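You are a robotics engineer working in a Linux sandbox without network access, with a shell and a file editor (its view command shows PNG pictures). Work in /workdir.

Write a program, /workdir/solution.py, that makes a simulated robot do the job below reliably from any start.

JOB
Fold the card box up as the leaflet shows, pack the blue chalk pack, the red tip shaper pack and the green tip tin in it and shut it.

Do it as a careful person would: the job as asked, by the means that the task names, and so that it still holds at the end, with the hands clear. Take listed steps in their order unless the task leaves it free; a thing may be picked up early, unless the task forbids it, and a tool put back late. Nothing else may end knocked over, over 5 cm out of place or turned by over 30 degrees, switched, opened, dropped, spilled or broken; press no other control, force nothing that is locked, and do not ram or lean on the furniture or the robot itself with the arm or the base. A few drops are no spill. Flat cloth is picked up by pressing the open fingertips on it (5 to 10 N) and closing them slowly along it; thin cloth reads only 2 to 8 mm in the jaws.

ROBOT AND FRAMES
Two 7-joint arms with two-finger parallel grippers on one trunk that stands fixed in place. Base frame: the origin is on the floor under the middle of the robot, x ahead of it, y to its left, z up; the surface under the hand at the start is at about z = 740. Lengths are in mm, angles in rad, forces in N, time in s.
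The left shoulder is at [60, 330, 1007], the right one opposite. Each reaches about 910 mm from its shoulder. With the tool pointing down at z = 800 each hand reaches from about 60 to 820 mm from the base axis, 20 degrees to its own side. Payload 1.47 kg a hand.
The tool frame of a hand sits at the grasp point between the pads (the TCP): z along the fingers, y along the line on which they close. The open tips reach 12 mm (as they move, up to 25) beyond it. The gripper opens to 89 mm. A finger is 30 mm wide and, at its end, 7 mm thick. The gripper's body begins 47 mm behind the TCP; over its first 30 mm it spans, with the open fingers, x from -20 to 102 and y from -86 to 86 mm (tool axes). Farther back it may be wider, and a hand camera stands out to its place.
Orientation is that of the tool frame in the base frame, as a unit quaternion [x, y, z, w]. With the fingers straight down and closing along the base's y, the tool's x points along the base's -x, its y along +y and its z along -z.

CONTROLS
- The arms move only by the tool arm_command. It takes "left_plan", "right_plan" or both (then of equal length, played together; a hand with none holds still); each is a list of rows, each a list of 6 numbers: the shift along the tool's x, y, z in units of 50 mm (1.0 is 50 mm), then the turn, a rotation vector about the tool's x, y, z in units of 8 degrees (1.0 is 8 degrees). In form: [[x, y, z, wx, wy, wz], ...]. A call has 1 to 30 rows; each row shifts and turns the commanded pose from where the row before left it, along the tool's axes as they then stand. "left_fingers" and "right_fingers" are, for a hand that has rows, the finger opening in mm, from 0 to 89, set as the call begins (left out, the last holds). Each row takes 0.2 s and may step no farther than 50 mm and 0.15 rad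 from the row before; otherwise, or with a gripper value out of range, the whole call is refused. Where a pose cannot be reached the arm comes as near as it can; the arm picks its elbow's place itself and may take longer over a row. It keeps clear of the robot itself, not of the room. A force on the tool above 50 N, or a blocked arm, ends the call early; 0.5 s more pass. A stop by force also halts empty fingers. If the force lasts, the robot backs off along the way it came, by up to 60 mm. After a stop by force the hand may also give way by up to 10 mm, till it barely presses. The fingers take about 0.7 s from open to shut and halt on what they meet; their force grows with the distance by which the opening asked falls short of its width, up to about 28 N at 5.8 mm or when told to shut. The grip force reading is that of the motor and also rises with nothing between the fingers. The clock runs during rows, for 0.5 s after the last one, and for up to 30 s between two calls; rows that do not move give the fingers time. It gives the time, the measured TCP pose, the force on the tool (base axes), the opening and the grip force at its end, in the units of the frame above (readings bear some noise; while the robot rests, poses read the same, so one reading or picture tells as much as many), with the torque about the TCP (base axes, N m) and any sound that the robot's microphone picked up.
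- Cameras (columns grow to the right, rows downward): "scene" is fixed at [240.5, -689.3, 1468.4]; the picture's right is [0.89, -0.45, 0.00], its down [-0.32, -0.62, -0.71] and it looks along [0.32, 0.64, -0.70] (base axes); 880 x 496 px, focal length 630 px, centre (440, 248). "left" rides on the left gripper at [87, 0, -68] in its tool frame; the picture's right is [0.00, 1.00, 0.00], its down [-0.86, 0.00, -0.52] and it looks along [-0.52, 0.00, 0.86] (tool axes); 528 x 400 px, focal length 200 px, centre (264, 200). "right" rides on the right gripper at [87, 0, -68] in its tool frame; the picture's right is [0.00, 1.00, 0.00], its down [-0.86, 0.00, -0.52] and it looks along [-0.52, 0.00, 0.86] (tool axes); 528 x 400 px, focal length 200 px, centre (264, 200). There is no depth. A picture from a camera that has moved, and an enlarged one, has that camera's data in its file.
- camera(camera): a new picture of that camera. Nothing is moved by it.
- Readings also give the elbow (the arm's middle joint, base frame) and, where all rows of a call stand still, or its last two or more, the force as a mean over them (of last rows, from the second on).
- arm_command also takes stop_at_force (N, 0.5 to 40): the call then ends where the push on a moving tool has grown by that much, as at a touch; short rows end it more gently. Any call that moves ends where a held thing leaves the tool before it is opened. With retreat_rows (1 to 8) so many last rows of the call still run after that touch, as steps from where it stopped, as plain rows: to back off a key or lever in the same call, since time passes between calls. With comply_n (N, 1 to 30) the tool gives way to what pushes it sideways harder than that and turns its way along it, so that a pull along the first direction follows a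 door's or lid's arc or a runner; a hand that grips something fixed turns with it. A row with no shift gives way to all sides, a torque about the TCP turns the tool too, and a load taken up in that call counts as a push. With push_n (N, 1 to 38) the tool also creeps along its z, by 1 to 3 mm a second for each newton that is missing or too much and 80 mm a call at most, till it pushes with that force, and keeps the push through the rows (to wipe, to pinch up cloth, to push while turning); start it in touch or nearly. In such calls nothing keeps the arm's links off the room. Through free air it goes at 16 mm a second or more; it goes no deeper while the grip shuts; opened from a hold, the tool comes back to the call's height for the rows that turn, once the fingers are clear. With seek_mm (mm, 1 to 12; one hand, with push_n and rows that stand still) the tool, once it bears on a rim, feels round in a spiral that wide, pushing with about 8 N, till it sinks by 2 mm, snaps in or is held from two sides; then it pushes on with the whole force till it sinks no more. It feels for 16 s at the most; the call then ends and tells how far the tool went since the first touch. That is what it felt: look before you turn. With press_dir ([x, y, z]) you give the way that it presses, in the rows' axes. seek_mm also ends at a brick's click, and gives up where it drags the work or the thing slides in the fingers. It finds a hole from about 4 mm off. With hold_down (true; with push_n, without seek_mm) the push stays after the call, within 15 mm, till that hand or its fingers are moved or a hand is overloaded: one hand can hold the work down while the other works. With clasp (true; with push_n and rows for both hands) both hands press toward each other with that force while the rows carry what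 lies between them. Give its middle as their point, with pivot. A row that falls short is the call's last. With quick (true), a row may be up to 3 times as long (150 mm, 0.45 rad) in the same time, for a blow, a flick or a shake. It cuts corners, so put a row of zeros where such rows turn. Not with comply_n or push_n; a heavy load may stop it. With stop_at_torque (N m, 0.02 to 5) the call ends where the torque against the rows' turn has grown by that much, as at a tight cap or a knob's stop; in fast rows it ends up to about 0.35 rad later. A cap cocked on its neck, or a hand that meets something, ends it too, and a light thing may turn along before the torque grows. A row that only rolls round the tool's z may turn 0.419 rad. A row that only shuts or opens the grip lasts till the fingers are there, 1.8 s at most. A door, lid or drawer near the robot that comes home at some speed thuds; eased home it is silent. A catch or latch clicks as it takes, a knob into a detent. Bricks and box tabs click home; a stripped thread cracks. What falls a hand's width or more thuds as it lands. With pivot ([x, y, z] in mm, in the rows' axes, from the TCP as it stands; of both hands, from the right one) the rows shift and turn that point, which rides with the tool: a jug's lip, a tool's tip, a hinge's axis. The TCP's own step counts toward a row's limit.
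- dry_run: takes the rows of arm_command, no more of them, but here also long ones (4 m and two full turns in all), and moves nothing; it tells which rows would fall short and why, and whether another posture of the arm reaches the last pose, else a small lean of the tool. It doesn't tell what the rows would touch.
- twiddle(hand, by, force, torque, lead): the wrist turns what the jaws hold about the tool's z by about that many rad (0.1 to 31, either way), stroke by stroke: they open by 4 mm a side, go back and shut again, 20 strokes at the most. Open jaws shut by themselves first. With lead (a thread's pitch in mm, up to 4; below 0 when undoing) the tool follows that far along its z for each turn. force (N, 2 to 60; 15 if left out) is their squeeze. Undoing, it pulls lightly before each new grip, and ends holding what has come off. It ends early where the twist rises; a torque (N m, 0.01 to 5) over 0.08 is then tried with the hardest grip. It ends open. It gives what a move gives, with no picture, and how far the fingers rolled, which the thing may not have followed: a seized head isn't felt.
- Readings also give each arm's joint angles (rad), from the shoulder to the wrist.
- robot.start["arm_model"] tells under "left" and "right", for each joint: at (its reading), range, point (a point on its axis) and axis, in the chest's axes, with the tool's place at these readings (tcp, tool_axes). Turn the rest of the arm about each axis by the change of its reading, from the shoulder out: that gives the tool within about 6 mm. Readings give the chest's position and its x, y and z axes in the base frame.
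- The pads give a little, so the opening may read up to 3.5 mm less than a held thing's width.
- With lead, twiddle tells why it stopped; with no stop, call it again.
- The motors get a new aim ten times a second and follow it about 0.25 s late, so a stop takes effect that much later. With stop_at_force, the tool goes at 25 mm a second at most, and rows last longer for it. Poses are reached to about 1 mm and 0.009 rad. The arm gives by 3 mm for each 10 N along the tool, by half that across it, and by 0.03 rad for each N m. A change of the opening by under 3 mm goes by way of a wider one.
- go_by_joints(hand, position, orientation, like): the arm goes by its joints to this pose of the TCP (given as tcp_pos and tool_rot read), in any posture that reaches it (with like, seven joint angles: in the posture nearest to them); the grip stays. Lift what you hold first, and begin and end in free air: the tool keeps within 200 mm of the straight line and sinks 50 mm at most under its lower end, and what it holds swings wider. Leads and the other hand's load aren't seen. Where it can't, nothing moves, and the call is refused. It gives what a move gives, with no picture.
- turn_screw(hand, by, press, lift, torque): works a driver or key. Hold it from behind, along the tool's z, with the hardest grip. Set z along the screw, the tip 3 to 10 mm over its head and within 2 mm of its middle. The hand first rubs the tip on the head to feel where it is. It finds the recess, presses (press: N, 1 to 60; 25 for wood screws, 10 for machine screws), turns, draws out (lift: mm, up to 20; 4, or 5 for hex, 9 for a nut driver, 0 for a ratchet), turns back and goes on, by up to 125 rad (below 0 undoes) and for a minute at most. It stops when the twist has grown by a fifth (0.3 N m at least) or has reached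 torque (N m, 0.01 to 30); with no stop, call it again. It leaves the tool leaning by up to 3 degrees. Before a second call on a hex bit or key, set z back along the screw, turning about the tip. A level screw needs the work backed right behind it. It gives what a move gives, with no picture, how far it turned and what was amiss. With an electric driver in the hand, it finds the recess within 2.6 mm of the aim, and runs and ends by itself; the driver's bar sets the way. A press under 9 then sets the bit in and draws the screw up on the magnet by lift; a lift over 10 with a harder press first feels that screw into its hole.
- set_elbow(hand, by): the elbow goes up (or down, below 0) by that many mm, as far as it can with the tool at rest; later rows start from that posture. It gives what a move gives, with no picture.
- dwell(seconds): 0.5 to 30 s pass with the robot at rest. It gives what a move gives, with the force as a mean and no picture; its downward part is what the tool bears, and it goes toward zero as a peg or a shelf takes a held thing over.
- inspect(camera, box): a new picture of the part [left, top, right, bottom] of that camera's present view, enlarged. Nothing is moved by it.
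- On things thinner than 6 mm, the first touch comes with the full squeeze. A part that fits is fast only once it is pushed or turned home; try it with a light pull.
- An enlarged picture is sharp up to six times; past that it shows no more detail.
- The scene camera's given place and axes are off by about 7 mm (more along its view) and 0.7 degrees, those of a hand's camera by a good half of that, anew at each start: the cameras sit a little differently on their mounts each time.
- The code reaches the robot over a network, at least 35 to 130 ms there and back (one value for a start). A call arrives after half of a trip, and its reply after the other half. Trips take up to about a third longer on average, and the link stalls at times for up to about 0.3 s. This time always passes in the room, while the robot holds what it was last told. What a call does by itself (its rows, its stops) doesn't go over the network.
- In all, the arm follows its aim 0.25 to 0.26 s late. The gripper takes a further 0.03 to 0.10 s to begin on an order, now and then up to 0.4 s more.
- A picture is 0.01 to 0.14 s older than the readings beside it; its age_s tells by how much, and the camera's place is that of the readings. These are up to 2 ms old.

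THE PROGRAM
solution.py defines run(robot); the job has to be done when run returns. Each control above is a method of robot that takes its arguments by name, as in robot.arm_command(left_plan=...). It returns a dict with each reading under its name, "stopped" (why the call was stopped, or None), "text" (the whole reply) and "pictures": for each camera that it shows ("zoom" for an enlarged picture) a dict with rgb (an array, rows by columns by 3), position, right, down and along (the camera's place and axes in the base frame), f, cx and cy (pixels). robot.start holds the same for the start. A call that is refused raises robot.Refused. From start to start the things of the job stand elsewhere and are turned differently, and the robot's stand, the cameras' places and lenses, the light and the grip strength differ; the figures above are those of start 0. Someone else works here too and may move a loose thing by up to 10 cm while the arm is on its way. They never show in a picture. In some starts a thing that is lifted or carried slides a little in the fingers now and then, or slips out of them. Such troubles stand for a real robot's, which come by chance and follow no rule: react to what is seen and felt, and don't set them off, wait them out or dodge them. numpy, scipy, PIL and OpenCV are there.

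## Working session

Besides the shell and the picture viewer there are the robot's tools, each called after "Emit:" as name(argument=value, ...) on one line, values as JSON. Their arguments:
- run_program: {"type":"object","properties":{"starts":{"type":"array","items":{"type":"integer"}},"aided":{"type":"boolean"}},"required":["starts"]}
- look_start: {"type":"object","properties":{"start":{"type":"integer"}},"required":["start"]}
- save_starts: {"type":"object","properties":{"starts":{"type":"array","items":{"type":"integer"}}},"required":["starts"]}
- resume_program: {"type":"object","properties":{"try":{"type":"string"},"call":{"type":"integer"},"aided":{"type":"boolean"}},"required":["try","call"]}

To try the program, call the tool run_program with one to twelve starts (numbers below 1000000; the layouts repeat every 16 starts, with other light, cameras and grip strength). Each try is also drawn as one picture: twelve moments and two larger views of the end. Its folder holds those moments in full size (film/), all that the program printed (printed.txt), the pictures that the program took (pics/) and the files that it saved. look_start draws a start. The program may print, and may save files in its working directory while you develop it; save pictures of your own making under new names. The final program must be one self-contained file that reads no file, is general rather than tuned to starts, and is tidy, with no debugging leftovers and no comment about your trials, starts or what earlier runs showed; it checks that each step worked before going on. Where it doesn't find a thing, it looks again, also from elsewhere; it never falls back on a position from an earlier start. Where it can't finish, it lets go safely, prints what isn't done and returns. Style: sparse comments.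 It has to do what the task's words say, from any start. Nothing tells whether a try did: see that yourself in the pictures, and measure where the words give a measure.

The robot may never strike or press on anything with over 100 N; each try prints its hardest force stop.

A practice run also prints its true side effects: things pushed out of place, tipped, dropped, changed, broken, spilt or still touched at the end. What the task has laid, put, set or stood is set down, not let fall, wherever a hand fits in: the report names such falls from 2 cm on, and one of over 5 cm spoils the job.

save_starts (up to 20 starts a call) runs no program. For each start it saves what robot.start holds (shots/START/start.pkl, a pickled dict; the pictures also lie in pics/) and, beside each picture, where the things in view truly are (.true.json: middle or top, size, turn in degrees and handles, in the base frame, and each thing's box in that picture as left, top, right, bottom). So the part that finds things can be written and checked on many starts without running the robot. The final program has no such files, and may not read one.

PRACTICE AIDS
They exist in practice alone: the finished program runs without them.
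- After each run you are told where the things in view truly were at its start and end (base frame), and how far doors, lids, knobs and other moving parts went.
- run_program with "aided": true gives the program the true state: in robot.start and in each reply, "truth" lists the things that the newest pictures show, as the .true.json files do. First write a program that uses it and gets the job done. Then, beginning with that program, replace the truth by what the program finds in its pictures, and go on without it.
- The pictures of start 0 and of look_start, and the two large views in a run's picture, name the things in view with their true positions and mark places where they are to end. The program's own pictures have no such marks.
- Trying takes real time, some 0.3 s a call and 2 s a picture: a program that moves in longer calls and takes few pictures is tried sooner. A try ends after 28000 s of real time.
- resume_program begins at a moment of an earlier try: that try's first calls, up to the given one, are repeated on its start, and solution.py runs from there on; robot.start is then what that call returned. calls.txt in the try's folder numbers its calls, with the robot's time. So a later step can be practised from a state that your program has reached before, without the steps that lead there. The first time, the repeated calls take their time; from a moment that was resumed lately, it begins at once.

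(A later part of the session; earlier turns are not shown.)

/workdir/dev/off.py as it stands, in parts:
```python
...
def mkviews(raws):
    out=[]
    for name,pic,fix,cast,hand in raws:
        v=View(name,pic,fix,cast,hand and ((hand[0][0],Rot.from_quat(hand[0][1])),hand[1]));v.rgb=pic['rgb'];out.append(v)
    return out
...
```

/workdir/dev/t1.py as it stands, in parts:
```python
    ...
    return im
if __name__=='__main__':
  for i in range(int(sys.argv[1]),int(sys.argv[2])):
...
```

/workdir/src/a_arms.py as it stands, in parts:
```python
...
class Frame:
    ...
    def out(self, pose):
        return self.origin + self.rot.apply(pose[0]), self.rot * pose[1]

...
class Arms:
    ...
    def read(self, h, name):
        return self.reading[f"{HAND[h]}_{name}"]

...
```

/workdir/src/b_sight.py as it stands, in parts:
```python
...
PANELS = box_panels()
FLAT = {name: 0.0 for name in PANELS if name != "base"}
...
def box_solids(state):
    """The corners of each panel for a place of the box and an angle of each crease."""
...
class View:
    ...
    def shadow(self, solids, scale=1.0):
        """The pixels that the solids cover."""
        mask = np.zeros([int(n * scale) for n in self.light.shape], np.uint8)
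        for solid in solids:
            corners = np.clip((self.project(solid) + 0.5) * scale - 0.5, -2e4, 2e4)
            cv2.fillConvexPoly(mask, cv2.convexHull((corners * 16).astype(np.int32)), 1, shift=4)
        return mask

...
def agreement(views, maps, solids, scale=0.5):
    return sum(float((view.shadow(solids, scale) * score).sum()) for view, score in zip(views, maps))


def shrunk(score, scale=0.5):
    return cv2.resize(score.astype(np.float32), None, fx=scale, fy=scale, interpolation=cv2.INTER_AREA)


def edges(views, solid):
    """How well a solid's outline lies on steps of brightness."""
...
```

```bash
cd /workdir; cat src/c_room.py src/d_things.py; cat dev/spy.py; cat dev/lg.sh
```

```text
VIEWPOINTS = [(190, 55, 210), (130, 120, 280), (250, 10, 250)]


class Room(Arms):
    """Looks at the table and keeps track of what lies on it."""

    def __init__(self, robot):
        super().__init__(robot)
        self.fix = {name: np.zeros(6) for name in ("scene", *HAND.values())}
        self.cast = {}
        self.box = self.edge = self.grid = self.table = self.room = None
        self.things = {}

    def seen(self, name, picture):
        hand = next(((self.measured(h), self.opening(h)) for h in HAND if HAND[h] == name), None)
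        return View(name, picture, self.fix[name], self.cast.get(name), hand)

    def view(self, name):
        reply = self.robot.camera(camera=name)
        return self.seen(name, reply["pictures"][name])

    def views_from(self, places, cameras):
        """Pictures from both hands, with the wrists rolled as given."""
        self.frame = Frame()
        self.reach({h: self.swing(h, (places[h], tool(cameras[h]))) for h in HAND}, {RIGHT: 0, LEFT: 0})
        self.wait(0.5)
        return [self.view(name) for name in HAND.values()]

    def survey(self):
        """Find the blank, calibrate the hands' cameras on it, and map the table."""
        first = [self.seen(name, picture) for name, picture in self.robot.start["pictures"].items()]
        box = find_blank(first)
        for ahead in (450, 620):
            box = box or find_blank(self.views_from({h: vec(150 * h, ahead, 230) for h in HAND}, {RIGHT: -V, LEFT: -V}))
        if box is None:
            raise Failed("the blank was not found")
        u, v, _ = Frame.flat(box).out((MIDDLE, tool(V)))[0]
        middle, views = vec(np.clip(u, -80, 80), np.clip(v, 440, 630), 215), []
        for apart, ahead, cameras in ((100, 0, (-V, -V)), (95, 0, (U, -U)), (100, 10, (V, V))):
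            views += self.views_from({h: middle + vec(apart * h, ahead, 0) for h in HAND}, dict(zip(HAND, cameras)))
        self.cast = {name: np.median([view.cast for view in views if view.name == name], 0) for name in HAND.values()}
        self.box, share = fit_rim(views, find_blank(views) or box, dict(u=50, v=50, yaw=20), (10, 5, 2.5), True)
        self.edge = find_edge(views)
        if share < 0.6 or self.edge is None:
            raise Failed("the blank and the table's edge were not made out")
        self.map_table(views + first)

    def map_table(self, views):
        """Find the things. `table` holds how far each cell lies from the table's rim, `room` how far from all else."""
        green, self.grid = plan_view(views, lambda view: view.table, 0)
        free = cv2.morphologyEx(np.uint8((green > 0.9) & (self.grid[..., 1] > self.edge)), cv2.MORPH_OPEN, np.ones((4, 4)))
        _, labels, stats, _ = cv2.connectedComponentsWithStats(free)
        free = np.uint8(np.isin(labels, 1 + np.flatnonzero(stats[1:, cv2.CC_STAT_AREA] > 600)))
        top = cv2.fillConvexPoly(np.zeros_like(free), cv2.convexHull(cv2.findNonZero(free)), 1)
        self.table = cv2.distanceTransform(top, cv2.DIST_L2, 5) * 4
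        for name in THINGS:
            self.search(name, [view for view in views if view.name != "scene"])
        ours = self.covered(box_solids(self.box) + [thing_solids(thing)[0] for thing in self.things.values()], 18)
        taken = np.uint8((self.table > 12) & (free == 0) & ~ours)
        self.room = cv2.distanceTransform(1 - cv2.morphologyEx(taken, cv2.MORPH_OPEN, np.ones((4, 4))), cv2.DIST_L2, 5) * 4

    def cell(self, place):
        index = np.round((np.asarray(place)[..., :2] - self.grid[0, 0]) / 4).astype(int)
        return tuple(np.clip(index[..., 1 - k], 0, self.grid.shape[k] - 1) for k in (0, 1))

    def covered(self, solids, margin=0):
        """The cells of the map that lie under the solids, or within a margin of them."""
        mask = np.ones(self.grid.shape[:2], np.uint8)
        for solid in solids:
            corners = np.round((solid[:, :2] - self.grid[0, 0]) * 4).astype(np.int32)
            cv2.fillConvexPoly(mask, cv2.convexHull(corners), 0, shift=4)
        return cv2.distanceTransform(mask, cv2.DIST_L2, 5) <= margin / 4

    def floor(self, u, v):
        lying = [solid for solid in box_solids(self.box) if solid[:, 2].max() < 8]
        return 3.0 * self.covered(lying)[self.cell((u, v))]

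    def spot(self, name, views, near=None):
        """Find a thing in the pictures, near a place or anywhere on the table, and note where it is."""
        def allowed(grid):
            return (self.table[self.cell(grid)] > 12) & (np.linalg.norm(grid - middle, axis=-1) < half)

        thing, middle = None, vec(0, 560) if near is None else vec(*near[:2])
        for half in (480,) if near is None else (24, 150):
            if name == TIN:
                thing = thing or find_tin(views, middle, half, allowed, self.floor)
            elif half > 30:
                thing = find_pack(views, name, allowed, self.floor)
        if thing:
            self.things[name] = thing
        return thing

    def where(self, name):
        return vec(*(self.things[name][key] for key in "uvz"))

    def search(self, name, views=None):
        """Find a thing anywhere on the table, looking from ever other places."""
        if views and self.spot(name, views):
            return
        for apart, ahead, camera in ((130, 0, V), (280, 60, V), (250, 120, -V), (110, 160, V), (330, 0, -V)):
            places = {h: vec(apart * h, min(self.edge + 90 + ahead, 620), 230) for h in HAND}
            if self.spot(name, self.views_from(places, {RIGHT: camera, LEFT: camera})):
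                return
        raise Failed(f"the {name} was not found")

    def rise(self, *hands, height=130):
        self.go({h: (vec(*self.pose(h)[0][:2], max(height, self.pose(h)[0][2])), self.pose(h)[1]) for h in hands})

    def home(self, *hands, place=VIEWPOINTS[0]):
        """Take the hands up beside the box, from where their cameras see it."""
        self.frame = Frame((np.clip(self.box["u"], -60, 60), np.clip(self.box["v"], 370, 520), 0))
        self.reach({h: self.swing(h, (vec(h, 1, 1) * place, tool(V))) for h in hands}, {h: 0 for h in hands})
        for h in hands:
            self.ease(h)
        self.frame = Frame.flat(self.box)

    def look(self, expected=None):
        """Measure where the box stands and how its creases are bent."""
        for place in VIEWPOINTS:
            self.home(RIGHT, LEFT, place=place)
            self.wait(0.5)
            views = [self.view(name) for name in HAND.values()]
            state, share = measure(views, self.box, expected or {})
            if share > 0.5:
                self.box, self.frame = state, Frame.flat(state)
                return views
        raise Failed("the box was not made out")


SLOTS = {RED: (-24, 26), BLUE: (-30, -24), TIN: (42, 2)}


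class Packer(Room):
    """Picks the three things up and sets them down."""

    def footprint(self, name, margin=0):
        return self.covered(thing_solids(self.things[name]), margin)

    def grasp(self, name):
        """The best way to take a thing, as (hand, pose, opening, width, upright)."""
        thing = self.things[name]
        place = self.where(name)
        others = [s for other in self.things if other != name for s in thing_solids(self.things[other])]
        walls = [s for s in box_solids(self.box) if s[:, 2].max() > 12]
        taken = self.covered(others + walls)
        yaws = range(0, 360, 30) if thing["round"] else thing["yaw"] + np.arange(0, 360, 90)
        found = []
        for yaw in yaws:
            camera = turn(Z, yaw).apply(U)
            width = thing["size"][1 if abs(wrap(yaw - thing["yaw"], 180)) < 45 else 0]
            for spare in (30, 20, 12):
                opening = min(width + spare, 88)
                fingers = [prism([(x, y * s) for x in (-17, 17) for y in (opening / 2, opening / 2 + 11)], 0, 0)
                           @ spin(Z, yaw).T + place for s in (1, -1)]
                clash = (self.covered(fingers) & taken).sum()
                for h in HAND:
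                    home = vec(330 * h, 60, 0) - place
                    facing = camera @ home / np.linalg.norm(home)
                    for lean in (0, 12, 24):
                        rot = tool(camera, camera * np.sign(facing or 1), lean)
                        pose = at(place + Z * (4 + 14 * sin(lean)), rot, tip(width))
                        hand = prism([(x, y) for x in (-45, 110) for y in (-40, 40)], 0, 0) @ spin(Z, yaw).T + place
                        if facing < 0.8 and all(self.reaches(h, (pose[0] + Z * up, rot)) for up in (0, 70)):
                            tall = self.covered([s for s in walls if s[:, 2].max() > 70]) & self.covered([hand])
                            cost = (10 * clash + tall.sum() + width - spare / 4 + 5 * lean + 8 * facing
                                    - 0.2 * h * place[0] + 6 * abs(camera[1]) * thing["round"])
                            found.append((cost, (h, pose, opening, width, lean == 0)))
                            break
        if not found:
            raise Failed(f"the {name} is out of reach")
        return min(found, key=lambda grasp: grasp[0])[1]

    def pick(self, name):
        """Take a thing; returns the hand and the hand's pose in the thing's frame, or None."""
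        self.frame = Frame()
        for _ in range(4):
            h, (place, rot), opening, width, _ = self.grasp(name)
            self.rise(RIGHT, LEFT, height=200)
            self.reach({h: self.swing(h, (vec(*place[:2], 200), rot)),
                        -h: self.swing(-h, (vec(-320 * h, 400, 220), tool(V)))}, {h: opening})
            self.reach({h: (place + Z * 70, rot)})
            if not self.spot(name, [self.view(HAND[h])], self.where(name)):
                self.rise(h, height=200)
                self.search(name)
                continue
            hand, pose, opening, width, _ = self.grasp(name)
            if hand == h and np.linalg.norm(pose[0] - place) < 15 and (pose[1] * rot.inv()).magnitude() < 0.6:
                break
        else:
            return None
        self.reach({h: (pose[0] + Z * 45, pose[1])}, {h: opening})
        if self.go({h: pose}, step=6, stop_at_force=4):
            self.go({h: (self.pose(h)[0] + Z * 4, pose[1])})
        self.grip(h, 0)
        if abs(self.opening(h) + 1 - width) < 5:
            return h, Frame(self.where(name), turn(Z, self.things[name]["yaw"])).into(pose)
        self.release(h, opening)
        return None

    def release(self, h, opening):
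        self.aim[h] = self.measured(h)
        self.grip(h, min(opening, 88))
        self.rise(h, height=90)

    def carry(self, name, h, grasp, corners, yaw):
        """Take the held thing by some corners, turning it at the first, and set it down under the last."""
        def holding(place, yaw):
            return Frame(place, turn(Z, yaw)).out(grasp)

        def lower(place, yaw):
            goal = vec(*place[:2], self.floor(*place[:2]))
            self.go({h: holding(goal - Z * 8, yaw)}, step=4, stop_at_force=3, carrying=True)
            self.things[name] = dict(thing, u=goal[0], v=goal[1], z=goal[2], yaw=yaw)
            return self.pose(h)[0][2] < holding(goal, yaw)[0][2] + 13

        thing, width = self.things[name], self.opening(h)
        start = vec(thing["u"], thing["v"], corners[0][2])
        way = [holding(start, thing["yaw"]), holding(corners[0], thing["yaw"])]
        if not self.go({h: way}, step=25, carrying=True):
            rest = self.swing(h, holding(corners[0], yaw)) + [holding(corner, yaw) for corner in corners[1:]]
            if not self.go({h: rest}, step=25, carrying=True) and not self.go({h: rest[-1]}, carrying=True):
                if not lower(corners[-1], yaw) and self.opening(h) > width - 4:
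                    self.go({h: (way + rest)[::-1]}, step=25, carrying=True)
                    lower(start, thing["yaw"])
                self.release(h, width + 9)
                return
        if self.opening(h) > width - 4:
            lower(self.pose(h)[0], thing["yaw"])
        self.release(h, width + 9)

    def park(self, name, zone):
        """Move a thing to the nearest free place outside a zone."""
        picked = self.pick(name)
        if picked is None:
            return
        h, grasp = picked
        thing = self.things[name]
        others = [s for other in self.things if other != name for s in thing_solids(self.things[other])]
        gap = cv2.distanceTransform(np.uint8(~zone), cv2.DIST_L2, 5) * 4
        stretch = np.linalg.norm(self.grid - (330 * h, 60), axis=-1)
        cost = (np.linalg.norm(self.grid - (thing["u"], thing["v"]), axis=-1) + 1000 * self.covered(others, 62)
                + 300 * np.maximum(thing["size"][0] * 0.56 + 10 - gap, 0) + 8 * np.maximum(85 - self.room, 0)
                + 30 * (np.maximum(48 - self.table, 0) + np.maximum(stretch - 660, 0) + np.maximum(290 - stretch, 0)))
        walls = self.covered([s for s in box_solids(self.box) if s[:, 2].max() > 12], 60)
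        goal = vec(*self.grid[np.unravel_index(np.argmin(cost), cost.shape)], 52 if walls[self.cell(self.where(name))] else 31)
        self.carry(name, h, grasp, [goal], thing["yaw"])
        self.rise(h, height=110)
        if not self.spot(name, [self.view(HAND[h])], self.where(name)):
            self.rise(h, height=200)
            self.search(name)
        self.rise(h, height=200)

    def clear(self, zone):
        """Move whichever of the things lie in a zone out of it; tells whether any was moved."""
        for moves in range(8):
            inside = [name for name in THINGS if (self.footprint(name) & zone).any()]
            if not inside:
                return moves > 0
            self.park(inside[moves % len(inside)], zone)
        raise Failed("the table could not be cleared for folding")

    def packed(self, name):
        """Whether a thing lies at its place in the box, clear of where the lid's wings and flap come down."""
        box = Frame.flat(self.box)
        corners = box.rot.inv().apply(thing_solids(self.things[name])[0] - box.origin)
        return (np.linalg.norm(corners.mean(0)[:2] - SLOTS[name]) < 12
                and np.abs(corners[:, 0]).max() < 72 and corners[:, 1].min() > -48)

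    def stow(self, name):
        """Put a thing in at its place; it comes in over a side wall, ahead of the lid's wings."""
        self.frame, box = Frame(), Frame.flat(self.box)
        if not self.grasp(name)[4]:
            return self.park(name, self.covered(box_solids(self.box), 70))
        picked = self.pick(name)
        if picked:
            h, grasp = picked
            camera = grasp[1].apply(U)
            yaws = vec(0, 180) - np.degrees(np.arctan2(camera[1], camera[0])) * (name == TIN)
            yaw = max(yaws, key=lambda a: turn(Z, a).apply(camera) @ vec(h, -2, 0))
            u = box.rot.inv().apply(self.where(name) - box.origin)[0]
            corners = [(190 * np.sign(u), -15, 31), (140 * np.sign(u), -15, 52)] if abs(u) > 120 else [(0, -15, 52)]
            corners += [(SLOTS[name][0], -15, 52), (*SLOTS[name], 52)]
            self.carry(name, h, grasp, box.origin + box.rot.apply(corners), self.box["yaw"] + yaw)
        self.rise(RIGHT, LEFT, height=200)

    def pack(self):
        for _ in range(12):
            left = [name for name in THINGS if not self.packed(name)]
            if not left:
                return
            self.stow(left[0])
            views = self.look()
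            for name in filter(self.packed, THINGS):
                if not self.spot(name, views, self.where(name)):
                    self.search(name)
        raise Failed("not all three things are in the box")


# ---- dev only ----
import pickle, sys, time, traceback, base64, zlib
TRUE = {'front wall': 'front', 'wall top': 'top', 'inner wall': 'inner', 'back wall': 'back', 'lid flap': 'flap',
        'left lid wing': 'left wing', 'right lid wing': 'right wing'}
ABBR = {'left side': 'LS', 'right side': 'RS', 'left front ear': 'LFE', 'right front ear': 'RFE', 'left back ear': 'LBE', 'right back ear': 'RBE',
        'front': 'FW', 'top': 'WT', 'inner': 'IW', 'back': 'BW', 'lid': 'LID', 'left wing': 'LW', 'right wing': 'RW', 'flap': 'FL'}
LOG = open('log.txt', 'w')
def say(*a): print(*a, file=LOG, flush=True)
class Spy:
    def __init__(s, robot, n=0):
        s.rb, s.start, s.Refused, s.n, s.T, s.job, s.last, s.pics, s.t = robot, robot.start, robot.Refused, n, {}, None, {}, [], 0
        s.take(robot.start)
    def take(s, r):
        for t in r.get('truth') or []: s.T[t['name']] = t
    def true(s):
        if 'card box' not in s.T: return None
        b = s.T['card box']; st = dict(FLAT, u=-b['centre'][1], v=b['centre'][0], yaw=wrap(b['yaw'] + 90), tilt=b['tilt'])
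        for k, t in s.T.items():
            if k.startswith('card box ') and 'now' in t: st[TRUE.get(k[9:], k[9:])] = t['now']
        return st
    def __getattr__(s, name):
        def call(**kw):
            s.n += 1
            try: r = getattr(s.rb, name)(**kw)
            except s.Refused as e:
                say(s.n, 'REFUSED', name, str(e)[:200]); raise
            s.take(r); j = s.job
            if name == 'camera':
                s.pics.append(r['pictures'][kw['camera']]); return r
            f = sys._getframe(1); who = []
            while f and len(who) < 2:
                if f.f_code.co_name not in ('go', 'reach', 'push', 'wait', 'until', 'work', '<lambda>', 'call'): who.append(f'{f.f_code.co_name}')
                f = f.f_back
            j.reading = r; s.t = r['time_s']; o = f"{s.n} {r['time_s']:.0f}s {'<'.join(who)}:"
            fm = lambda x: ','.join(f'{a:.0f}' for a in x)
            for h in HAND:
                if HAND[h] + '_plan' in kw or kw.get('hand') == HAND[h]:
                    o += f" {HAND[h][0].upper()}({fm(j.pose(h)[0])}) F({fm(j.force(h))}) w{j.opening(h):.0f}"
            if r['stopped']: o += ' STOP ' + r['stopped'][11:].replace('the force on the tool ', '')[:50]
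            if r['stopped'] and 'changed' not in r['stopped']: o += ' J' + str([np.round(r[x + '_joint angles'], 1).tolist() for x in HAND.values()])
            for l in r['text'].split('\n'):
                if any(k in l for k in ('heard', 'short')): o += ' [' + l[:170] + ']'
            st = s.true()
            if st:
                o += ' |'
                for k, a in ABBR.items():
                    if abs(st[k] - s.last.get(k, 0)) > 1.5: o += f' {a}={st[k]:.0f}'; s.last[k] = st[k]
                if j.box:
                    d = Frame.flat(j.box).rot.inv().apply((st['u'] - j.box['u'], st['v'] - j.box['v'], 0))
                    o += f" b({d[0]:.0f},{d[1]:.0f},{wrap(st['yaw'] - j.box['yaw']):.0f}{',t%d' % st['tilt'] if st['tilt'] else ''})"
            say(o)
            return r
        return call
KEEP = ('fix', 'cast', 'box', 'edge', 'grid', 'table', 'room', 'things')
def checkpoint(job, k):
    st = {a: getattr(job, a) for a in KEEP}
    for a in ('table', 'room'):
        if st[a] is not None: st[a] = np.minimum(st[a], 250).astype(np.uint8)
    st['grid'] = None
    pickle.dump((k, job.robot.n, st), open(f'ck_{k:02d}_{job.robot.n}.pkl', 'wb'))
_seen = Room.seen
def seen(self, name, picture):
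    view = _seen(self, name, picture)
    hand = next(((self.measured(h), self.opening(h)) for h in HAND if HAND[h] == name), None)
    view.raw = (name, {k: picture[k] for k in ('rgb', 'position', 'right', 'down', 'along', 'f', 'cx', 'cy')}, self.fix[name], self.cast.get(name),
                hand and ((hand[0][0], hand[0][1].as_quat()), hand[1]))
    return view
Room.seen = seen
_measure = measure
def measure(views, before, expected):
    t0 = time.process_time(); got, share = _measure(views, before, expected); st = SPY.true()
    pickle.dump(([v.raw for v in views], before, expected, st, got, SPY.job.things), open(f'look_{SPY.n:04d}.pkl', 'wb'))
    o = f"LOOK {SPY.n} {share:.2f} ({got['u']:.0f},{got['v']:.0f},{got['yaw']:.0f})"
    if st: o += f" err({got['u'] - st['u']:.1f},{got['v'] - st['v']:.1f},{wrap(got['yaw'] - st['yaw']):.1f})"
    for k, a in ABBR.items():
        if k in expected or (st and abs(st[k] - got[k]) > 6): o += f" {a}={got[k]:.0f}" + (f"/{st[k]:.0f}" if st else '')
    say(o, f'{time.process_time() - t0:.1f}s')
    if CHEAT and st:
        got, share = {k: st[k] for k in got}, 1
    return got, share
_spot = Room.spot
def spot(self, name, views, near=None):
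    got = _spot(self, name, views, near); t = SPY.T.get(name)
    pickle.dump(([v.raw for v in views], name, t, got), open(f'thing_{SPY.n:04d}_{name[:3]}.pkl', 'wb')) if SAVE else None
    o = f"THING {SPY.n} {name[:4]} n={len(views)} " + (f"({got['u']:.0f},{got['v']:.0f},{got['yaw']:.0f}) {got['size'] if got['size'] != THINGS[name] else ''}" if got else 'none')
    if got and t: o += f" err({got['u'] + t['centre'][1]:.1f},{got['v'] - t['centre'][0]:.1f},{wrap(got['yaw'] - t['yaw'] - 90, 180) * (name != TIN):.0f})"
    say(o)
    return got
Room.spot = spot
def run(robot):
    global SPY
    k0, n, st = pickle.loads(zlib.decompress(base64.b64decode(STATE))) if STATE else (0, 0, None)
    SPY = Spy(robot, n); t0 = time.time()
    if 'left_tcp_pos' not in robot.start: SPY.start = robot.dwell(seconds=0.5); SPY.n += 1; SPY.take(SPY.start)
    job = SPY.job = Job(SPY)
    if st:
        for a, x in st.items(): setattr(job, a, x)
        job.grid = plan_view([], None, 0)[1]; job.table, job.room = job.table.astype(np.float32), job.room.astype(np.float32)
        job.frame = Frame.flat(job.box)
    _look = job.look
    def look(*a, **kw):
        r = _look(*a, **kw); checkpoint(job, k); return r
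    job.look = look
    for k, (what, step) in enumerate(STEPS):
        if k < k0: continue
        if k > LAST: break
        say('STEP', k, what); checkpoint(job, k)
        try:
            step(job)
            if k == 0:
                t = SPY.true()
                say('SURVEY edge', job.edge, [round(float(job.box[a] - (t[a] if t else 0)), 1) for a in ('u', 'v', 'yaw')])
        except (Failed, robot.Refused) as error:
            print('FAILED', k, what, error, 'call', SPY.n); job.withdraw(); break
        except Exception:
            print('CRASH', k, traceback.format_exc()[-700:]); break
    print(f'end step {k} calls {SPY.n} t {SPY.t:.0f}s real {time.time() - t0:.0f}s')
#!/bin/bash
# lg.sh run_start from to [width]
sed -n "/STEP $2 /,/STEP $3 /p" /workdir/runs/$1/log.txt | grep -v "home<\|look<\|rise<\|ease<\|hold<.*F([-0-9]*,[-0-9]*,-\?[0-2]) " | sed -E 's/<[a-z_]+:/:/; s/ STOP row [0-9]+ \((left|right) hand\):/ STOP/; s/^([0-9]+) [0-9]+s/\1/' | cut -c1-${4:-120}
```

```bash
cd /workdir; for s in 2 6 7; do echo == $s; dev/lg.sh 043_start$s 5 6 130 | grep -v "slide\|hold" | head -34; done
```

```text
== 2
STEP 5 lock the front wall
186 roll: R(0,-173,90) F(-1,0,-0) w0 | b(-0,0,-0)
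187 roll: R(1,-86,96) F(-0,-1,1) w0 | LFE=89 RFE=89 FW=87 WT=4 IW=4 b(-0,0,-0)
188 roll: R(1,-38,83) F(0,-2,3) w0 | FW=91 WT=58 IW=12 b(-0,0,-0)
189 roll: R(1,-43,83) F(0,-1,3) w12 | WT=60 b(-0,0,-0)
190 roll: R(1,-49,82) F(-0,0,3) w26 | IW=10 b(-0,0,-0)
191 roll: R(1,-55,79) F(0,-0,3) w40 | WT=63 b(-0,0,-0)
192 roll: R(0,-54,60) F(-1,-0,3) w40 | WT=91 b(-0,0,-0)
193 roll: R(-0,-53,42) F(-1,-2,7) w36 | WT=98 IW=32 b(-0,0,-0)
194 roll: R(-0,-57,41) F(1,4,10) w22 | IW=58 b(-0,0,-0)
195 grip: R(-0,-58,40) F(1,2,7) w21 | FW=88 IW=61 b(-0,0,-0)
196 roll: R(-0,-58,41) F(-2,5,2) w21 | WT=97 b(-0,0,-0)
197 roll: R(-0,-58,41) F(-4,6,-3) w20 | IW=63 b(-0,0,-0)
198 roll: R(-0,-58,43) F(-3,5,-4) w20 | WT=91 IW=69 b(-0,0,-0,t1)
199 roll: R(-0,-59,46) F(-2,5,-3) w17 | WT=84 IW=81 BW=3 b(-0,0,-0,t2)
200 roll: R(0,-59,49) F(-3,5,-4) w16 | WT=78 IW=90 b(-0,0,-0,t4)
201 roll: R(0,-61,42) F(1,2,2) w15 | b(-0,0,-0)
202 grip: R(0,-63,41) F(1,3,2) w24 | WT=82 IW=82 b(-0,0,-0)
203 roll: R(1,-78,95) F(0,-1,-0) w24 | LFE=87 RFE=87 FW=52 WT=55 IW=48 BW=0 b(-0,0,-0)
205 grip: R(1,-76,151) F(-0,0,0) w49 | b(-0,0,-0)
206 withdraw: R(1,-94,198) F(0,-0,0) w49 | b(-0,0,-0)
208 withdraw: L(-40,56,54) F(-0,-2,-1) w0 | b(-6,-1,-0)
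LOOK 214 0.86 (-15,462,-3) err(0.4,-0.2,0.4) FW=38/51 WT=84/55 IW=27/48 1.6s
219 roll: R(1,-97,120) F(-0,0,0) w0 | b(1,0,-0)
220 roll: R(-0,-40,83) F(-0,0,1) w0 | b(1,0,-0)
221 roll: R(-1,-40,82) F(1,0,-0) w0 | b(1,0,-0)
222 roll: R(-1,-45,81) F(1,1,0) w12 | FW=50 b(1,0,-0)
223 roll: R(-0,-52,81) F(0,0,1) w26 | RFE=86 FW=35 b(1,0,-0)
224 roll: R(-1,-59,78) F(-0,0,-0) w40 | FW=21 b(1,0,-0)
225 roll: R(-1,-56,59) F(1,-1,2) w40 | FW=3 WT=69 IW=65 b(1,0,-0)
226 roll: R(-1,-54,40) F(-0,2,2) w36 | FW=-0 WT=81 IW=80 b(1,0,-0)
227 roll: R(-1,-62,36) F(-0,2,2) w19 | WT=84 b(1,0,-0)
228 grip: R(-1,-62,36) F(-0,2,2) w0 | RFE=88 FW=2 WT=86 b(1,0,-0)
229 roll: R(-1,-63,39) F(-0,-1,2) w0 | WT=84 IW=78 b(1,0,-0)
== 6
STEP 5 lock the front wall
LOOK 207 0.84 (-7,487,-3) err(1.0,-0.2,0.1) 0.8s
214 roll: R(0,-171,91) F(0,-0,-1) w0 | b(1,3,-0)
215 roll: R(-1,-89,99) F(1,-2,2) w0 | LFE=89 RFE=89 FW=81 WT=6 IW=5 b(1,3,-0)
216 roll: R(-3,-43,84) F(-0,-2,4) w0 | FW=91 WT=53 IW=11 b(1,3,-0)
217 roll: R(-3,-48,82) F(-1,-2,4) w12 | WT=55 b(1,3,-0)
218 roll: R(-3,-54,82) F(0,-2,4) w26 | b(1,3,-0)
219 roll: R(-3,-61,79) F(-1,-1,4) w40 | b(1,3,-0)
220 roll: R(-2,-57,61) F(-1,-0,4) w40 | WT=92 b(1,3,-0)
221 roll: R(-1,-54,41) F(-1,1,5) w36 | WT=98 IW=38 b(1,3,-0)
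222 roll: R(-0,-56,41) F(-0,12,7) w20 | FW=88 IW=60 b(1,3,-0)
223 grip: R(-0,-56,41) F(-0,12,6) w20 | WT=95 IW=64 b(1,3,-0)
224 roll: R(-1,-56,41) F(-2,14,0) w20 | b(1,3,-0)
225 roll: R(0,-58,41) F(-2,14,-4) w19 | WT=93 IW=67 b(1,1,-0)
226 roll: R(0,-63,44) F(-1,7,-4) w10 | WT=71 IW=110 b(1,0,-0)
227 roll: R(0,-63,44) F(-1,7,-7) w10 | b(1,0,-0)
228 roll: R(-0,-63,46) F(-3,9,-9) w10 | b(1,0,-0,t1)
229 roll: R(0,-63,44) F(3,2,3) w10 | b(1,0,-0)
230 grip: R(0,-63,44) F(0,0,-0) w24 | WT=75 IW=104 b(1,0,-0)
231 roll: R(-1,-81,96) F(-0,-0,0) w24 | b(1,0,-0)
232 snap: R(0,-71,95) F(0,-0,0) w0 | b(1,0,-0)
233 snap: R(1,-69,76) F(-0,-0,0) w0 | b(1,0,-0)
234 snap: R(0,-69,70) F(-1,-1,2) w0 | WT=77 IW=101 b(1,0,-0)
235 snap: R(0,-69,70) F(1,-2,6) w0 [heard: click, click] | WT=80 IW=98 b(1,0,-0)
236 snap: R(0,-69,70) F(4,-2,13) w0 | FW=91 b(1,0,-0)
237 snap: R(0,-68,70) F(7,-5,21) w0 | b(1,0,-0)
238 snap: R(0,-68,69) F(10,-9,31) w0 | LFE=91 RFE=91 b(1,0,-0)
239 snap: R(1,-75,102) F(-1,-1,0) w0 | b(1,0,-0)
LOOK 249 0.92 (-10,482,-3) err(0.2,-0.8,0.1) FW=89/89 WT=84/81 IW=95/98 1.8s
STEP 6 fold the back ears in
== 7
STEP 5 lock the front wall
LOOK 198 0.79 (-2,453,-3) err(0.1,-1.6,0.4) 0.9s
204 roll: R(-0,-173,92) F(-0,1,0) w0 | b(2,4,-0)
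205 roll: R(0,-88,98) F(-0,-2,3) w0 | LFE=89 RFE=89 FW=80 WT=7 IW=7 b(1,4,-0)
206 roll: R(0,-40,83) F(1,-3,4) w0 | FW=91 WT=55 IW=12 b(1,4,-0)
207 roll: R(0,-45,82) F(-1,-1,3) w11 | WT=57 IW=10 b(1,4,-0)
208 roll: R(0,-51,81) F(-0,-1,4) w26 | WT=59 b(1,4,-0)
209 roll: R(0,-57,79) F(0,-2,2) w40 | b(1,4,-0)
210 roll: R(0,-55,60) F(1,-1,3) w40 | WT=95 b(1,4,-0)
211 roll: R(0,-52,41) F(-1,2,5) w37 | WT=98 IW=35 b(1,4,-0)
212 roll: R(0,-55,40) F(1,9,7) w21 | FW=88 IW=60 b(1,4,-0)
213 grip: R(0,-55,40) F(-0,11,8) w20 | WT=95 IW=63 b(1,4,-0)
214 roll: R(0,-55,40) F(-2,10,1) w20 | b(1,4,-0)
215 roll: R(1,-56,41) F(-3,12,-4) w20 | WT=93 IW=66 b(2,4,-0)
216 roll: R(1,-59,43) F(-1,6,-5) w14 | WT=73 IW=99 b(2,3,-0)
217 roll: R(1,-60,46) F(-2,7,-6) w11 | WT=70 IW=106 BW=2 b(2,3,-0,t2)
218 roll: R(1,-60,47) F(-2,7,-10) w10 | IW=110 b(2,3,-0,t2)
219 roll: R(1,-61,43) F(3,2,4) w10 | b(2,3,-0)
220 grip: R(1,-62,43) F(0,1,0) w25 | WT=75 IW=103 b(2,3,-0)
221 roll: R(1,-79,96) F(1,0,-1) w25 | b(2,3,-0)
222 snap: R(-1,-72,96) F(-0,0,0) w0 | b(2,3,-0)
223 snap: R(0,-68,76) F(1,0,-0) w0 | b(2,3,-0)
224 snap: R(1,-68,70) F(-1,-1,3) w0 | WT=78 IW=101 b(2,3,-0)
225 snap: R(1,-68,69) F(2,-2,10) w0 [heard: click, click] | FW=91 WT=81 IW=98 b(2,3,-0)
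226 snap: R(0,-68,69) F(4,-5,16) w0 | b(2,3,-0)
227 snap: R(0,-68,69) F(5,-5,24) w0 | b(2,3,-0)
228 snap: R(1,-71,104) F(-1,1,-0) w0 | b(2,3,-0)
LOOK 236 0.85 (-4,449,-2) err(-0.3,-0.8,0.7) RFE=82/90 FW=89/89 WT=84/81 IW=95/98 1.3s
STEP 6 fold the back ears in
```

```bash
cd /workdir; grep -n "STOP" runs/04[0-3]_start*/log.txt | grep -v "hold<\|lower\|pick<" | cut -c1-210 | head -20; echo; dev/lg.sh 042_start9 1 2 150 | grep -A1 -B3 "STOP" | head -30; cat dev/t4.py; cat dev/off.py
```

```text
runs/040_start11/log.txt:57:63 109s carry<park: R(238,672,28) F(1,-0,1) w45 STOP row 10 (right hand): the force on the tool changed by as much as | b(-1,1,0)
runs/040_start11/log.txt:206:219 446s roll<lock_front: R(-1,-62,59) F(1,-1,2) w40 STOP row 2 (right hand): the held thing left the tool; the commanded  | RS=88 LFE=91 RFE=92 WT=74 IW=8 b(3,4,0)
runs/040_start11/log.txt:367:383 780s carry<pack: L(-14,498,74) F(-0,0,1) w34 STOP row 3 (left hand): the force on the tool changed by as much as w | b(17,-2,-8)
runs/040_start11/log.txt:369:385 787s carry<pack: L(-245,626,30) F(-0,-1,-1) w34 STOP row 9 (left hand): the force on the tool changed by as much as w | b(17,-2,-8)
runs/040_start11/log.txt:400:417 843s carry<pack: L(7,500,31) F(-0,0,1) w34 STOP row 15 (left hand): the force on the tool changed by as much as  | b(3,2,-1)
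runs/040_start11/log.txt:433:451 900s carry<pack: L(-5,452,38) F(-1,-0,2) w28 STOP row 13 (left hand): the force on the tool changed by as much as  | b(0,0,0)
runs/040_start11/log.txt:465:484 959s carry<pack: R(70,463,70) F(-1,-0,0) w44 STOP row 4 (right hand): the force on the tool changed by as much as  | b(-29,-13,12)
runs/040_start11/log.txt:466:485 965s carry<pack: R(199,623,78) F(1,0,1) w0 STOP row 27 (right hand): the held thing left the tool; the commanded | b(-29,-13,12)
runs/040_start11/log.txt:467:486 969s carry<pack: R(199,623,24) F(1,-0,1) w0 STOP row 15 (right hand): the force on the tool changed by as much as | b(-29,-13,12)
runs/040_start11/log.txt:497:517 1023s carry<pack: R(41,467,30) F(-0,0,-0) w45 STOP row 15 (right hand): the force on the tool changed by as much as | b(0,0,0)
runs/041_start0/log.txt:61:63 104s drag<lay_out: R(153,616,28) F(1,1,1) w0 L(-110,555,27) F(-0,-0,1) w0 STOP row 8 (left hand): the force on the tool passed its limit at 50  | b(-18,4,-18)
runs/041_start0/log.txt:435:440 864s tuck<shut: R(-46,-93,84) F(-1,0,0) w30 STOP row 1 (left hand): the held thing left the tool; the commanded p | BW=89 LID=88 FL=91 b(-1,-2,2)
runs/041_start12/log.txt:214:220 416s snap<lock_front: R(-1,-69,91) F(1,-2,-0) w4 STOP row 1 (right hand): the force on the tool passed its limit at 50 | LS=90 b(4,10,0)
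runs/041_start12/log.txt:215:221 417s snap<lock_front: R(-3,-66,87) F(1,-2,-0) w4 STOP row 1 (right hand): the force on the tool passed its limit at 50 | FW=80 WT=-2 IW=-3 b(4,19,0)
runs/041_start12/log.txt:216:222 418s snap<lock_front: R(-3,-65,84) F(1,-1,1) w4 STOP row 1 (right hand): the force on the tool passed its limit at 50 | b(4,20,0)
runs/041_start12/log.txt:217:223 419s snap<lock_front: R(-5,-64,78) F(0,-1,1) w3 STOP row 1 (right hand): the force on the tool passed its limit at 50 | b(4,20,0)
runs/041_start12/log.txt:259:266 495s home<lock_front: R(157,22,140) F(2,-1,1) w3 STOP row 5 (left hand): the force on the tool passed its limit at 50  | LFE=116 RFE=116 LBE=-69 RBE=-69 FW=56 WT=-4 IW=-2 BW=28 
runs/041_start6/log.txt:330:337 583s snap<lock_front: R(0,-70,94) F(0,-2,0) w3 STOP row 1 (right hand): the force on the tool passed its limit at 50 | LS=85 FW=80 WT=-1 IW=-3 BW=0 b(3,17,0)
runs/041_start6/log.txt:331:338 584s snap<lock_front: R(-1,-62,92) F(0,-0,-0) w3 STOP row 1 (right hand): the force on the tool passed its limit at 50 | LFE=87 FW=74 WT=0 IW=0 b(2,29,0,t1)
runs/041_start6/log.txt:332:339 585s snap<lock_front: R(-3,-63,88) F(-1,-1,0) w3 STOP row 1 (right hand): the force on the tool passed its limit at 50 | FW=70 WT=2 IW=2 b(2,31,0)

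21 carry: L(-223,547,60) F(0,-0,-0) w28 | b(0,1,-0)
22 carry: L(-225,548,60) F(1,-1,-0) w28 | b(0,1,-0)
23 carry: L(-225,548,59) F(1,0,-0) w28 | b(0,1,-0)
24 lower: L(-224,549,30) F(-0,-0,-0) w28 STOP changed by as much as was asked | b(0,1,-0)
25 grip: L(-224,549,30) F(1,-0,-0) w36 | b(0,1,-0)
--
46 drag: R(99,499,30) F(-0,0,-0) w0 L(-99,386,31) F(-0,-0,-1) w0 | b(1,1,0)
47 drag: R(100,502,30) F(0,0,0) w0 L(-98,386,31) F(0,0,-0) w0 | b(1,1,0)
48 drag: R(99,503,27) F(3,-5,15) w0 L(-98,386,27) F(-4,-6,17) w0 | b(1,1,0)
49 drag: R(101,500,27) F(-0,0,0) w0 L(-102,400,28) F(0,-0,0) w0 STOP passed its limit at 50 N (the r J[[0.4, 0.4, 0.1, 2.2, -0.1, 0.6, 0.5], [0.5, 0.2
LOOK 54 0.88 (103,362,52) err(0.4,-1.4,0.3) 0.6s
exec(open('/workdir/dev/off.py').read())
AB={'left side': 'LS', 'right side': 'RS', 'left front ear': 'LFE', 'right front ear': 'RFE', 'left back ear': 'LBE', 'right back ear': 'RBE',
        'front': 'FW', 'top': 'WT', 'inner': 'IW', 'back': 'BW', 'lid': 'LID', 'left wing': 'LW', 'right wing': 'RW', 'flap': 'FL'}
for f in sys.argv[1:]:
    raws,before,expected,st,got,things=pickle.load(open(f,'rb'));views=mkviews(raws);t0=time.time()
    got,share=measure(views,before,expected);st=st or got
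    print(f[5:8],f[-8:-4],f"{share:.2f} err({got['u'] - st['u']:.1f},{got['v'] - st['v']:.1f},{wrap(got['yaw'] - st['yaw']):.1f})",' '.join(f'{AB[k]}={got[k]:.0f}/{st[k]:.0f}' for k in expected),f'{time.time()-t0:.1f}s')
import pickle,json,glob,time,sys
exec(''.join(open(f).read() for f in sorted(glob.glob('/workdir/src/[ab]_*.py'))))
np.set_printoptions(precision=1,suppress=True,linewidth=200)
def mkviews(raws):
    out=[]
    for name,pic,fix,cast,hand in raws:
        v=View(name,pic,fix,cast,hand and ((hand[0][0],Rot.from_quat(hand[0][1])),hand[1]));v.rgb=pic['rgb'];out.append(v)
    return out
def draw(view,solids,k=2,col=(255,0,255),im=None):
    if im is None: im=cv2.resize(view.rgb,None,fx=k,fy=k,interpolation=cv2.INTER_CUBIC)
    for s in solids:
        q=(view.project(s)+.5)*k-.5;n=len(q)//2
        cv2.polylines(im,[(q[n:]*16).astype(np.int32)],True,col,1,cv2.LINE_AA,4)
    return im
def crop(view,im,pts,k,size):
    c=view.project(pts).mean(0)*k;x,y=int(c[0]-size/2),int(c[1]-size/2)
    p=np.pad(im,((size,size),(size,size),(0,0)));x=int(np.clip(x,-size,im.shape[1]));y=int(np.clip(y,-size,im.shape[0]))
    return p[y+size:y+2*size,x+size:x+2*size]
def sheet(ims,n,out):
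    ims=ims+[ims[0]*0]*(-len(ims)%n)
    cv2.imwrite(out,np.vstack([np.hstack(ims[i:i+n]) for i in range(0,len(ims),n)])[...,::-1])
```

```bash
cd /workdir; sed -n 57,66p runs/041_start0/log.txt | cut -c1-330; grep -n "drag" runs/042_start9/log.txt | cut -c1-300 | head -14; grep -h "^ *49 \|^49" runs/042_start9/calls.txt | cut -c1-600; ls runs/042_start9 | head -30 | tr '\n' ' '; grep -i "hardest" -r runs/042_start9/*.txt | head
```

```text
59 96s drag<lay_out: R(93,660,137) F(-1,0,1) w0 L(-119,492,138) F(-0,0,0) w0 | b(0,0,0)
60 97s drag<lay_out: R(97,660,138) F(0,0,-0) w0 L(-119,493,138) F(1,1,-0) w0 | b(0,0,0)
61 99s drag<lay_out: R(95,660,32) F(-1,0,-1) w0 L(-120,493,29) F(1,0,0) w0 | b(0,0,0)
62 101s drag<lay_out: R(95,662,27) F(1,-6,13) w0 L(-119,494,27) F(-1,-4,13) w0 | b(2,-1,0)
63 104s drag<lay_out: R(153,616,28) F(1,1,1) w0 L(-110,555,27) F(-0,-0,1) w0 STOP row 8 (left hand): the force on the tool passed its limit at 50  | b(-18,4,-18)
64 106s rise<drag: R(152,616,107) F(0,-0,0) w0 L(-110,555,110) F(-1,-0,-1) w0 | b(-18,4,-18)
65 108s home<look: R(190,55,212) F(0,-0,1) w0 L(-190,56,211) F(-0,0,0) w0 | b(-18,4,-18)
66 109s look<look: | b(-18,4,-18)
LOOK 68 0.99 (96,505,109) err(1.1,0.8,0.8) 0.6s
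69 112s drag<lay_out: R(147,634,138) F(1,0,0) w0 L(-110,540,138) F(0,0,0) w0 | b(0,0,0)
35:36 70s drag<lay_out: R(164,611,137) F(1,-0,1) w0 L(-69,471,136) F(0,0,0) w0 | b(0,1,-0)
36:37 72s drag<lay_out: R(164,610,32) F(-1,-0,-0) w0 L(-70,471,32) F(1,0,-0) w0 | b(0,1,-0)
37:38 74s drag<lay_out: R(163,611,27) F(2,-5,14) w0 L(-69,471,27) F(-4,-6,15) w0 | b(1,0,-0)
38:39 80s drag<lay_out: R(194,343,27) F(3,3,14) w0 L(36,565,27) F(-7,3,13) w0 | b(-77,79,-63)
39:40 81s rise<drag: R(196,339,103) F(0,0,1) w0 L(40,560,101) F(0,1,-0) w0 | b(-79,80,-63)
43:45 88s drag<lay_out: R(100,502,137) F(-1,-0,-0) w0 L(-98,385,139) F(-0,-1,-0) w0 | b(1,1,0)
44:46 90s drag<lay_out: R(99,499,30) F(-0,0,-0) w0 L(-99,386,31) F(-0,-0,-1) w0 | b(1,1,0)
45:47 90s drag<lay_out: R(100,502,30) F(0,0,0) w0 L(-98,386,31) F(0,0,-0) w0 | b(1,1,0)
46:48 93s drag<lay_out: R(99,503,27) F(3,-5,15) w0 L(-98,386,27) F(-4,-6,17) w0 | b(1,1,0)
47:49 94s drag<lay_out: R(101,500,27) F(-0,0,0) w0 L(-102,400,28) F(0,-0,0) w0 STOP row 4 (left hand): passed its limit at 50 N (the r J[[0.4, 0.4, 0.1, 2.2, -0.1, 0.6, 0.5], [0.5, 0.2, 0.1, 2.5, -0.0, 0.5, 0.6]] | b(-4,5,-4)
48:50 96s rise<drag: R(102,500,109) F(0,0,0) w0 L(-101,400,109) F(-0,0,-1) w0 | b(-4,5,-4)
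52:55 102s drag<lay_out: R(102,500,140) F(-1,1,0) w0 L(-105,396,138) F(-1,0,0) w0 | b(1,1,-0)
53:56 103s drag<lay_out: R(102,499,138) F(0,-0,-0) w0 L(-102,396,136) F(-1,-0,1) w0 | b(1,1,-0)
54:57 104s drag<lay_out: R(101,500,30) F(0,0,1) w0 L(-102,397,33) F(0,0,1) w0 | b(1,1,-0)
49 94.3 s arm_command
calls.txt ck_00_0.pkl ck_01_13.pkl ck_01_35.pkl ck_01_44.pkl ck_01_54.pkl ck_01_65.pkl ck_01_75.pkl ck_02_119.pkl ck_02_75.pkl ck_02_97.pkl ck_03_119.pkl ck_03_130.pkl ck_03_142.pkl ck_03_162.pkl ck_03_182.pkl ck_04_182.pkl ck_04_195.pkl ck_04_212.pkl ck_05_212.pkl ck_05_224.pkl ck_05_259.pkl ck_05_311.pkl ck_06_311.pkl ck_06_328.pkl ck_06_344.pkl ck_07_344.pkl ck_07_364.pkl ck_08_364.pkl ck_08_387.pkl 
```

```bash
cd /workdir; grep -h "^LOOK" runs/04[23]_start*/log.txt | grep -o "[LR][FB]E=[-0-9]*/[-0-9]*\|[LR]W=[-0-9]*/[-0-9]*" | awk -F'[=/]' '{d=$2-$3; if (d<0) d=-d; n[substr($1,2)]++; if (d>12) print $0} END {for (k in n) print k, n[k]}' | tr '\n' ' '; echo; grep -h "^LOOK" runs/043_start12/log.txt | cut -c1-150
```

```text
LBE=-60/-45 LBE=-60/-45 LBE=-60/-45 LBE=-60/-45 LBE=-60/-45 LBE=-60/-45 LBE=-60/-45 LBE=-60/-45 LBE=-60/-45 LBE=-60/-45 LW=90/104 LW=90/104 LW=90/104 LW=90/104 LW=90/104 LW=90/103 RFE=108/-45 RFE=108/-45 RFE=108/-45 RFE=108/-44 RFE=108/-44 RFE=108/-45 RFE=108/-45 RFE=108/-45 RFE=108/-45 RFE=108/-44 RFE=108/-44 LW=86/104 LW=64/104 LW=62/104 RFE=110/-45 RFE=110/-45 RFE=110/-44 RFE=110/-44 RFE=110/-44 RFE=110/-44 RFE=110/-44 RFE=110/-62 RFE=110/-62 RFE=110/-63 RFE=110/-68 RFE=110/-68 RFE=110/-68 RFE=110/-68 RFE=110/-68 RFE=110/-68 RFE=110/-68 BE 56 W 36 FE 97 
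LOOK 51 0.94 (-29,390,-5) err(0.8,0.2,0.0) 0.3s
LOOK 63 0.99 (-3,279,-1) err(1.8,-0.2,0.3) 0.7s
LOOK 90 0.99 (-6,273,-1) err(1.6,0.3,0.1) RS=83/82 RFE=110/-45 RBE=-40/-45 2.4s
LOOK 114 0.92 (-3,269,-0) err(1.7,-0.1,0.6) LS=84/82 LFE=-42/-45 RFE=110/-45 LBE=-42/-45 2.1s
LOOK 127 0.82 (-5,364,-2) err(-0.1,-1.4,0.7) RFE=110/-44 0.6s
LOOK 147 0.78 (-3,360,-2) err(0.6,-1.6,0.8) LS=92/92 LFE=86/84 RFE=110/-44 1.9s
LOOK 159 0.84 (-4,368,-2) err(0.6,-1.5,0.8) RFE=110/-44 0.6s
LOOK 177 0.79 (-8,363,-2) err(0.1,-1.1,-0.0) RFE=110/-44 FW=44/41 1.0s
LOOK 189 0.73 (-8,453,-4) err(-0.7,-3.0,0.1) RFE=110/-44 0.9s
LOOK 327 0.82 (-9,450,-4) err(-0.2,-0.4,0.4) RFE=110/-62 FW=90/89 WT=84/70 IW=95/104 1.4s
LOOK 347 0.88 (-7,453,-3) err(0.6,-1.4,0.5) RFE=110/-62 RBE=88/89 WT=84/76 IW=95/103 1.7s
LOOK 367 0.88 (-8,453,-1) err(0.1,-0.7,0.6) RFE=110/-63 LBE=84/87 1.8s
LOOK 387 0.79 (-10,452,-1) err(-0.1,-0.9,-0.2) RS=83/89 RFE=110/-68 BW=46/47 LID=19/18 1.5s
LOOK 421 0.82 (-6,451,-1) err(0.1,-0.9,0.4) RS=83/89 RFE=110/-68 RW=100/103 2.4s
LOOK 453 0.84 (-8,451,-2) err(0.2,-0.5,0.1) RS=83/89 RFE=110/-68 LW=100/104 FL=71/54 2.3s
LOOK 483 0.87 (-8,452,-2) err(-0.5,-0.2,0.2) RS=83/89 RFE=110/-68 FL=71/54 0.5s
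LOOK 504 0.86 (-6,452,-2) err(-0.1,-0.9,0.0) RFE=110/-68 FL=71/54 0.7s
LOOK 525 0.87 (-6,452,-2) err(-0.3,-0.9,0.0) RFE=110/-68 FL=71/54 0.6s
LOOK 542 0.89 (-6,448,0) err(0.2,-1.2,0.1) RS=83/89 RFE=110/-68 BW=87/87 LID=92/92 FL=86/87 1.5s
```

```bash
cd /workdir; cat > dev/t7.py <<'EOF'
# loose-part scan: positives and negatives
exec(open('/workdir/dev/off.py').read())
from multiprocessing import Pool
A=np.arange(-70,130,2)
def one(f):
    raws,before,expected,st,got,things=pickle.load(open(f,'rb'))
    if st is None or st['right side']<70 or st['left side']<70 or st['back']>70: return []
    views=mkviews(raws);maps=[shrunk((2.0*v.card-1)*v.clear) for v in views];out=[]
    state=dict(got)
    for n in FLAT:
        if abs(state[n]-st[n])>20: state[n]=st[n]
    if st['back']>20: names=['left wing','right wing','flap']
    elif st['front']>80: names=['left back ear','right back ear']
    elif st['front']<10: names=['left front ear','right front ear']
    else: return []
    for name in names:
        k=list(PANELS).index(name);E=[];S=[];ar=[]
        for a in A:
            sol=box_solids({**state,name:a});E.append(edges(views,sol[k]));S.append(agreement(views,maps,sol))
            ar.append(sum(v.shadow([sol[k]],.5).sum() for v in views))
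        out.append((f,name,st[name],np.array(E),np.array(S),np.array(ar)))
    return out
if __name__=='__main__':
    fs=sorted(glob.glob('runs/04[0-9]_start*/look_*.pkl'))
    with Pool(6) as p: R=sum(p.map(one,fs),[])
    pickle.dump(R,open('dev/loose.pkl','wb'));print(len(fs),len(R))
EOF
nproc; time python3 dev/t7.py
```

```text
2
295 377
real	3m23.565s
user	6m33.719s
sys	0m7.167s
```

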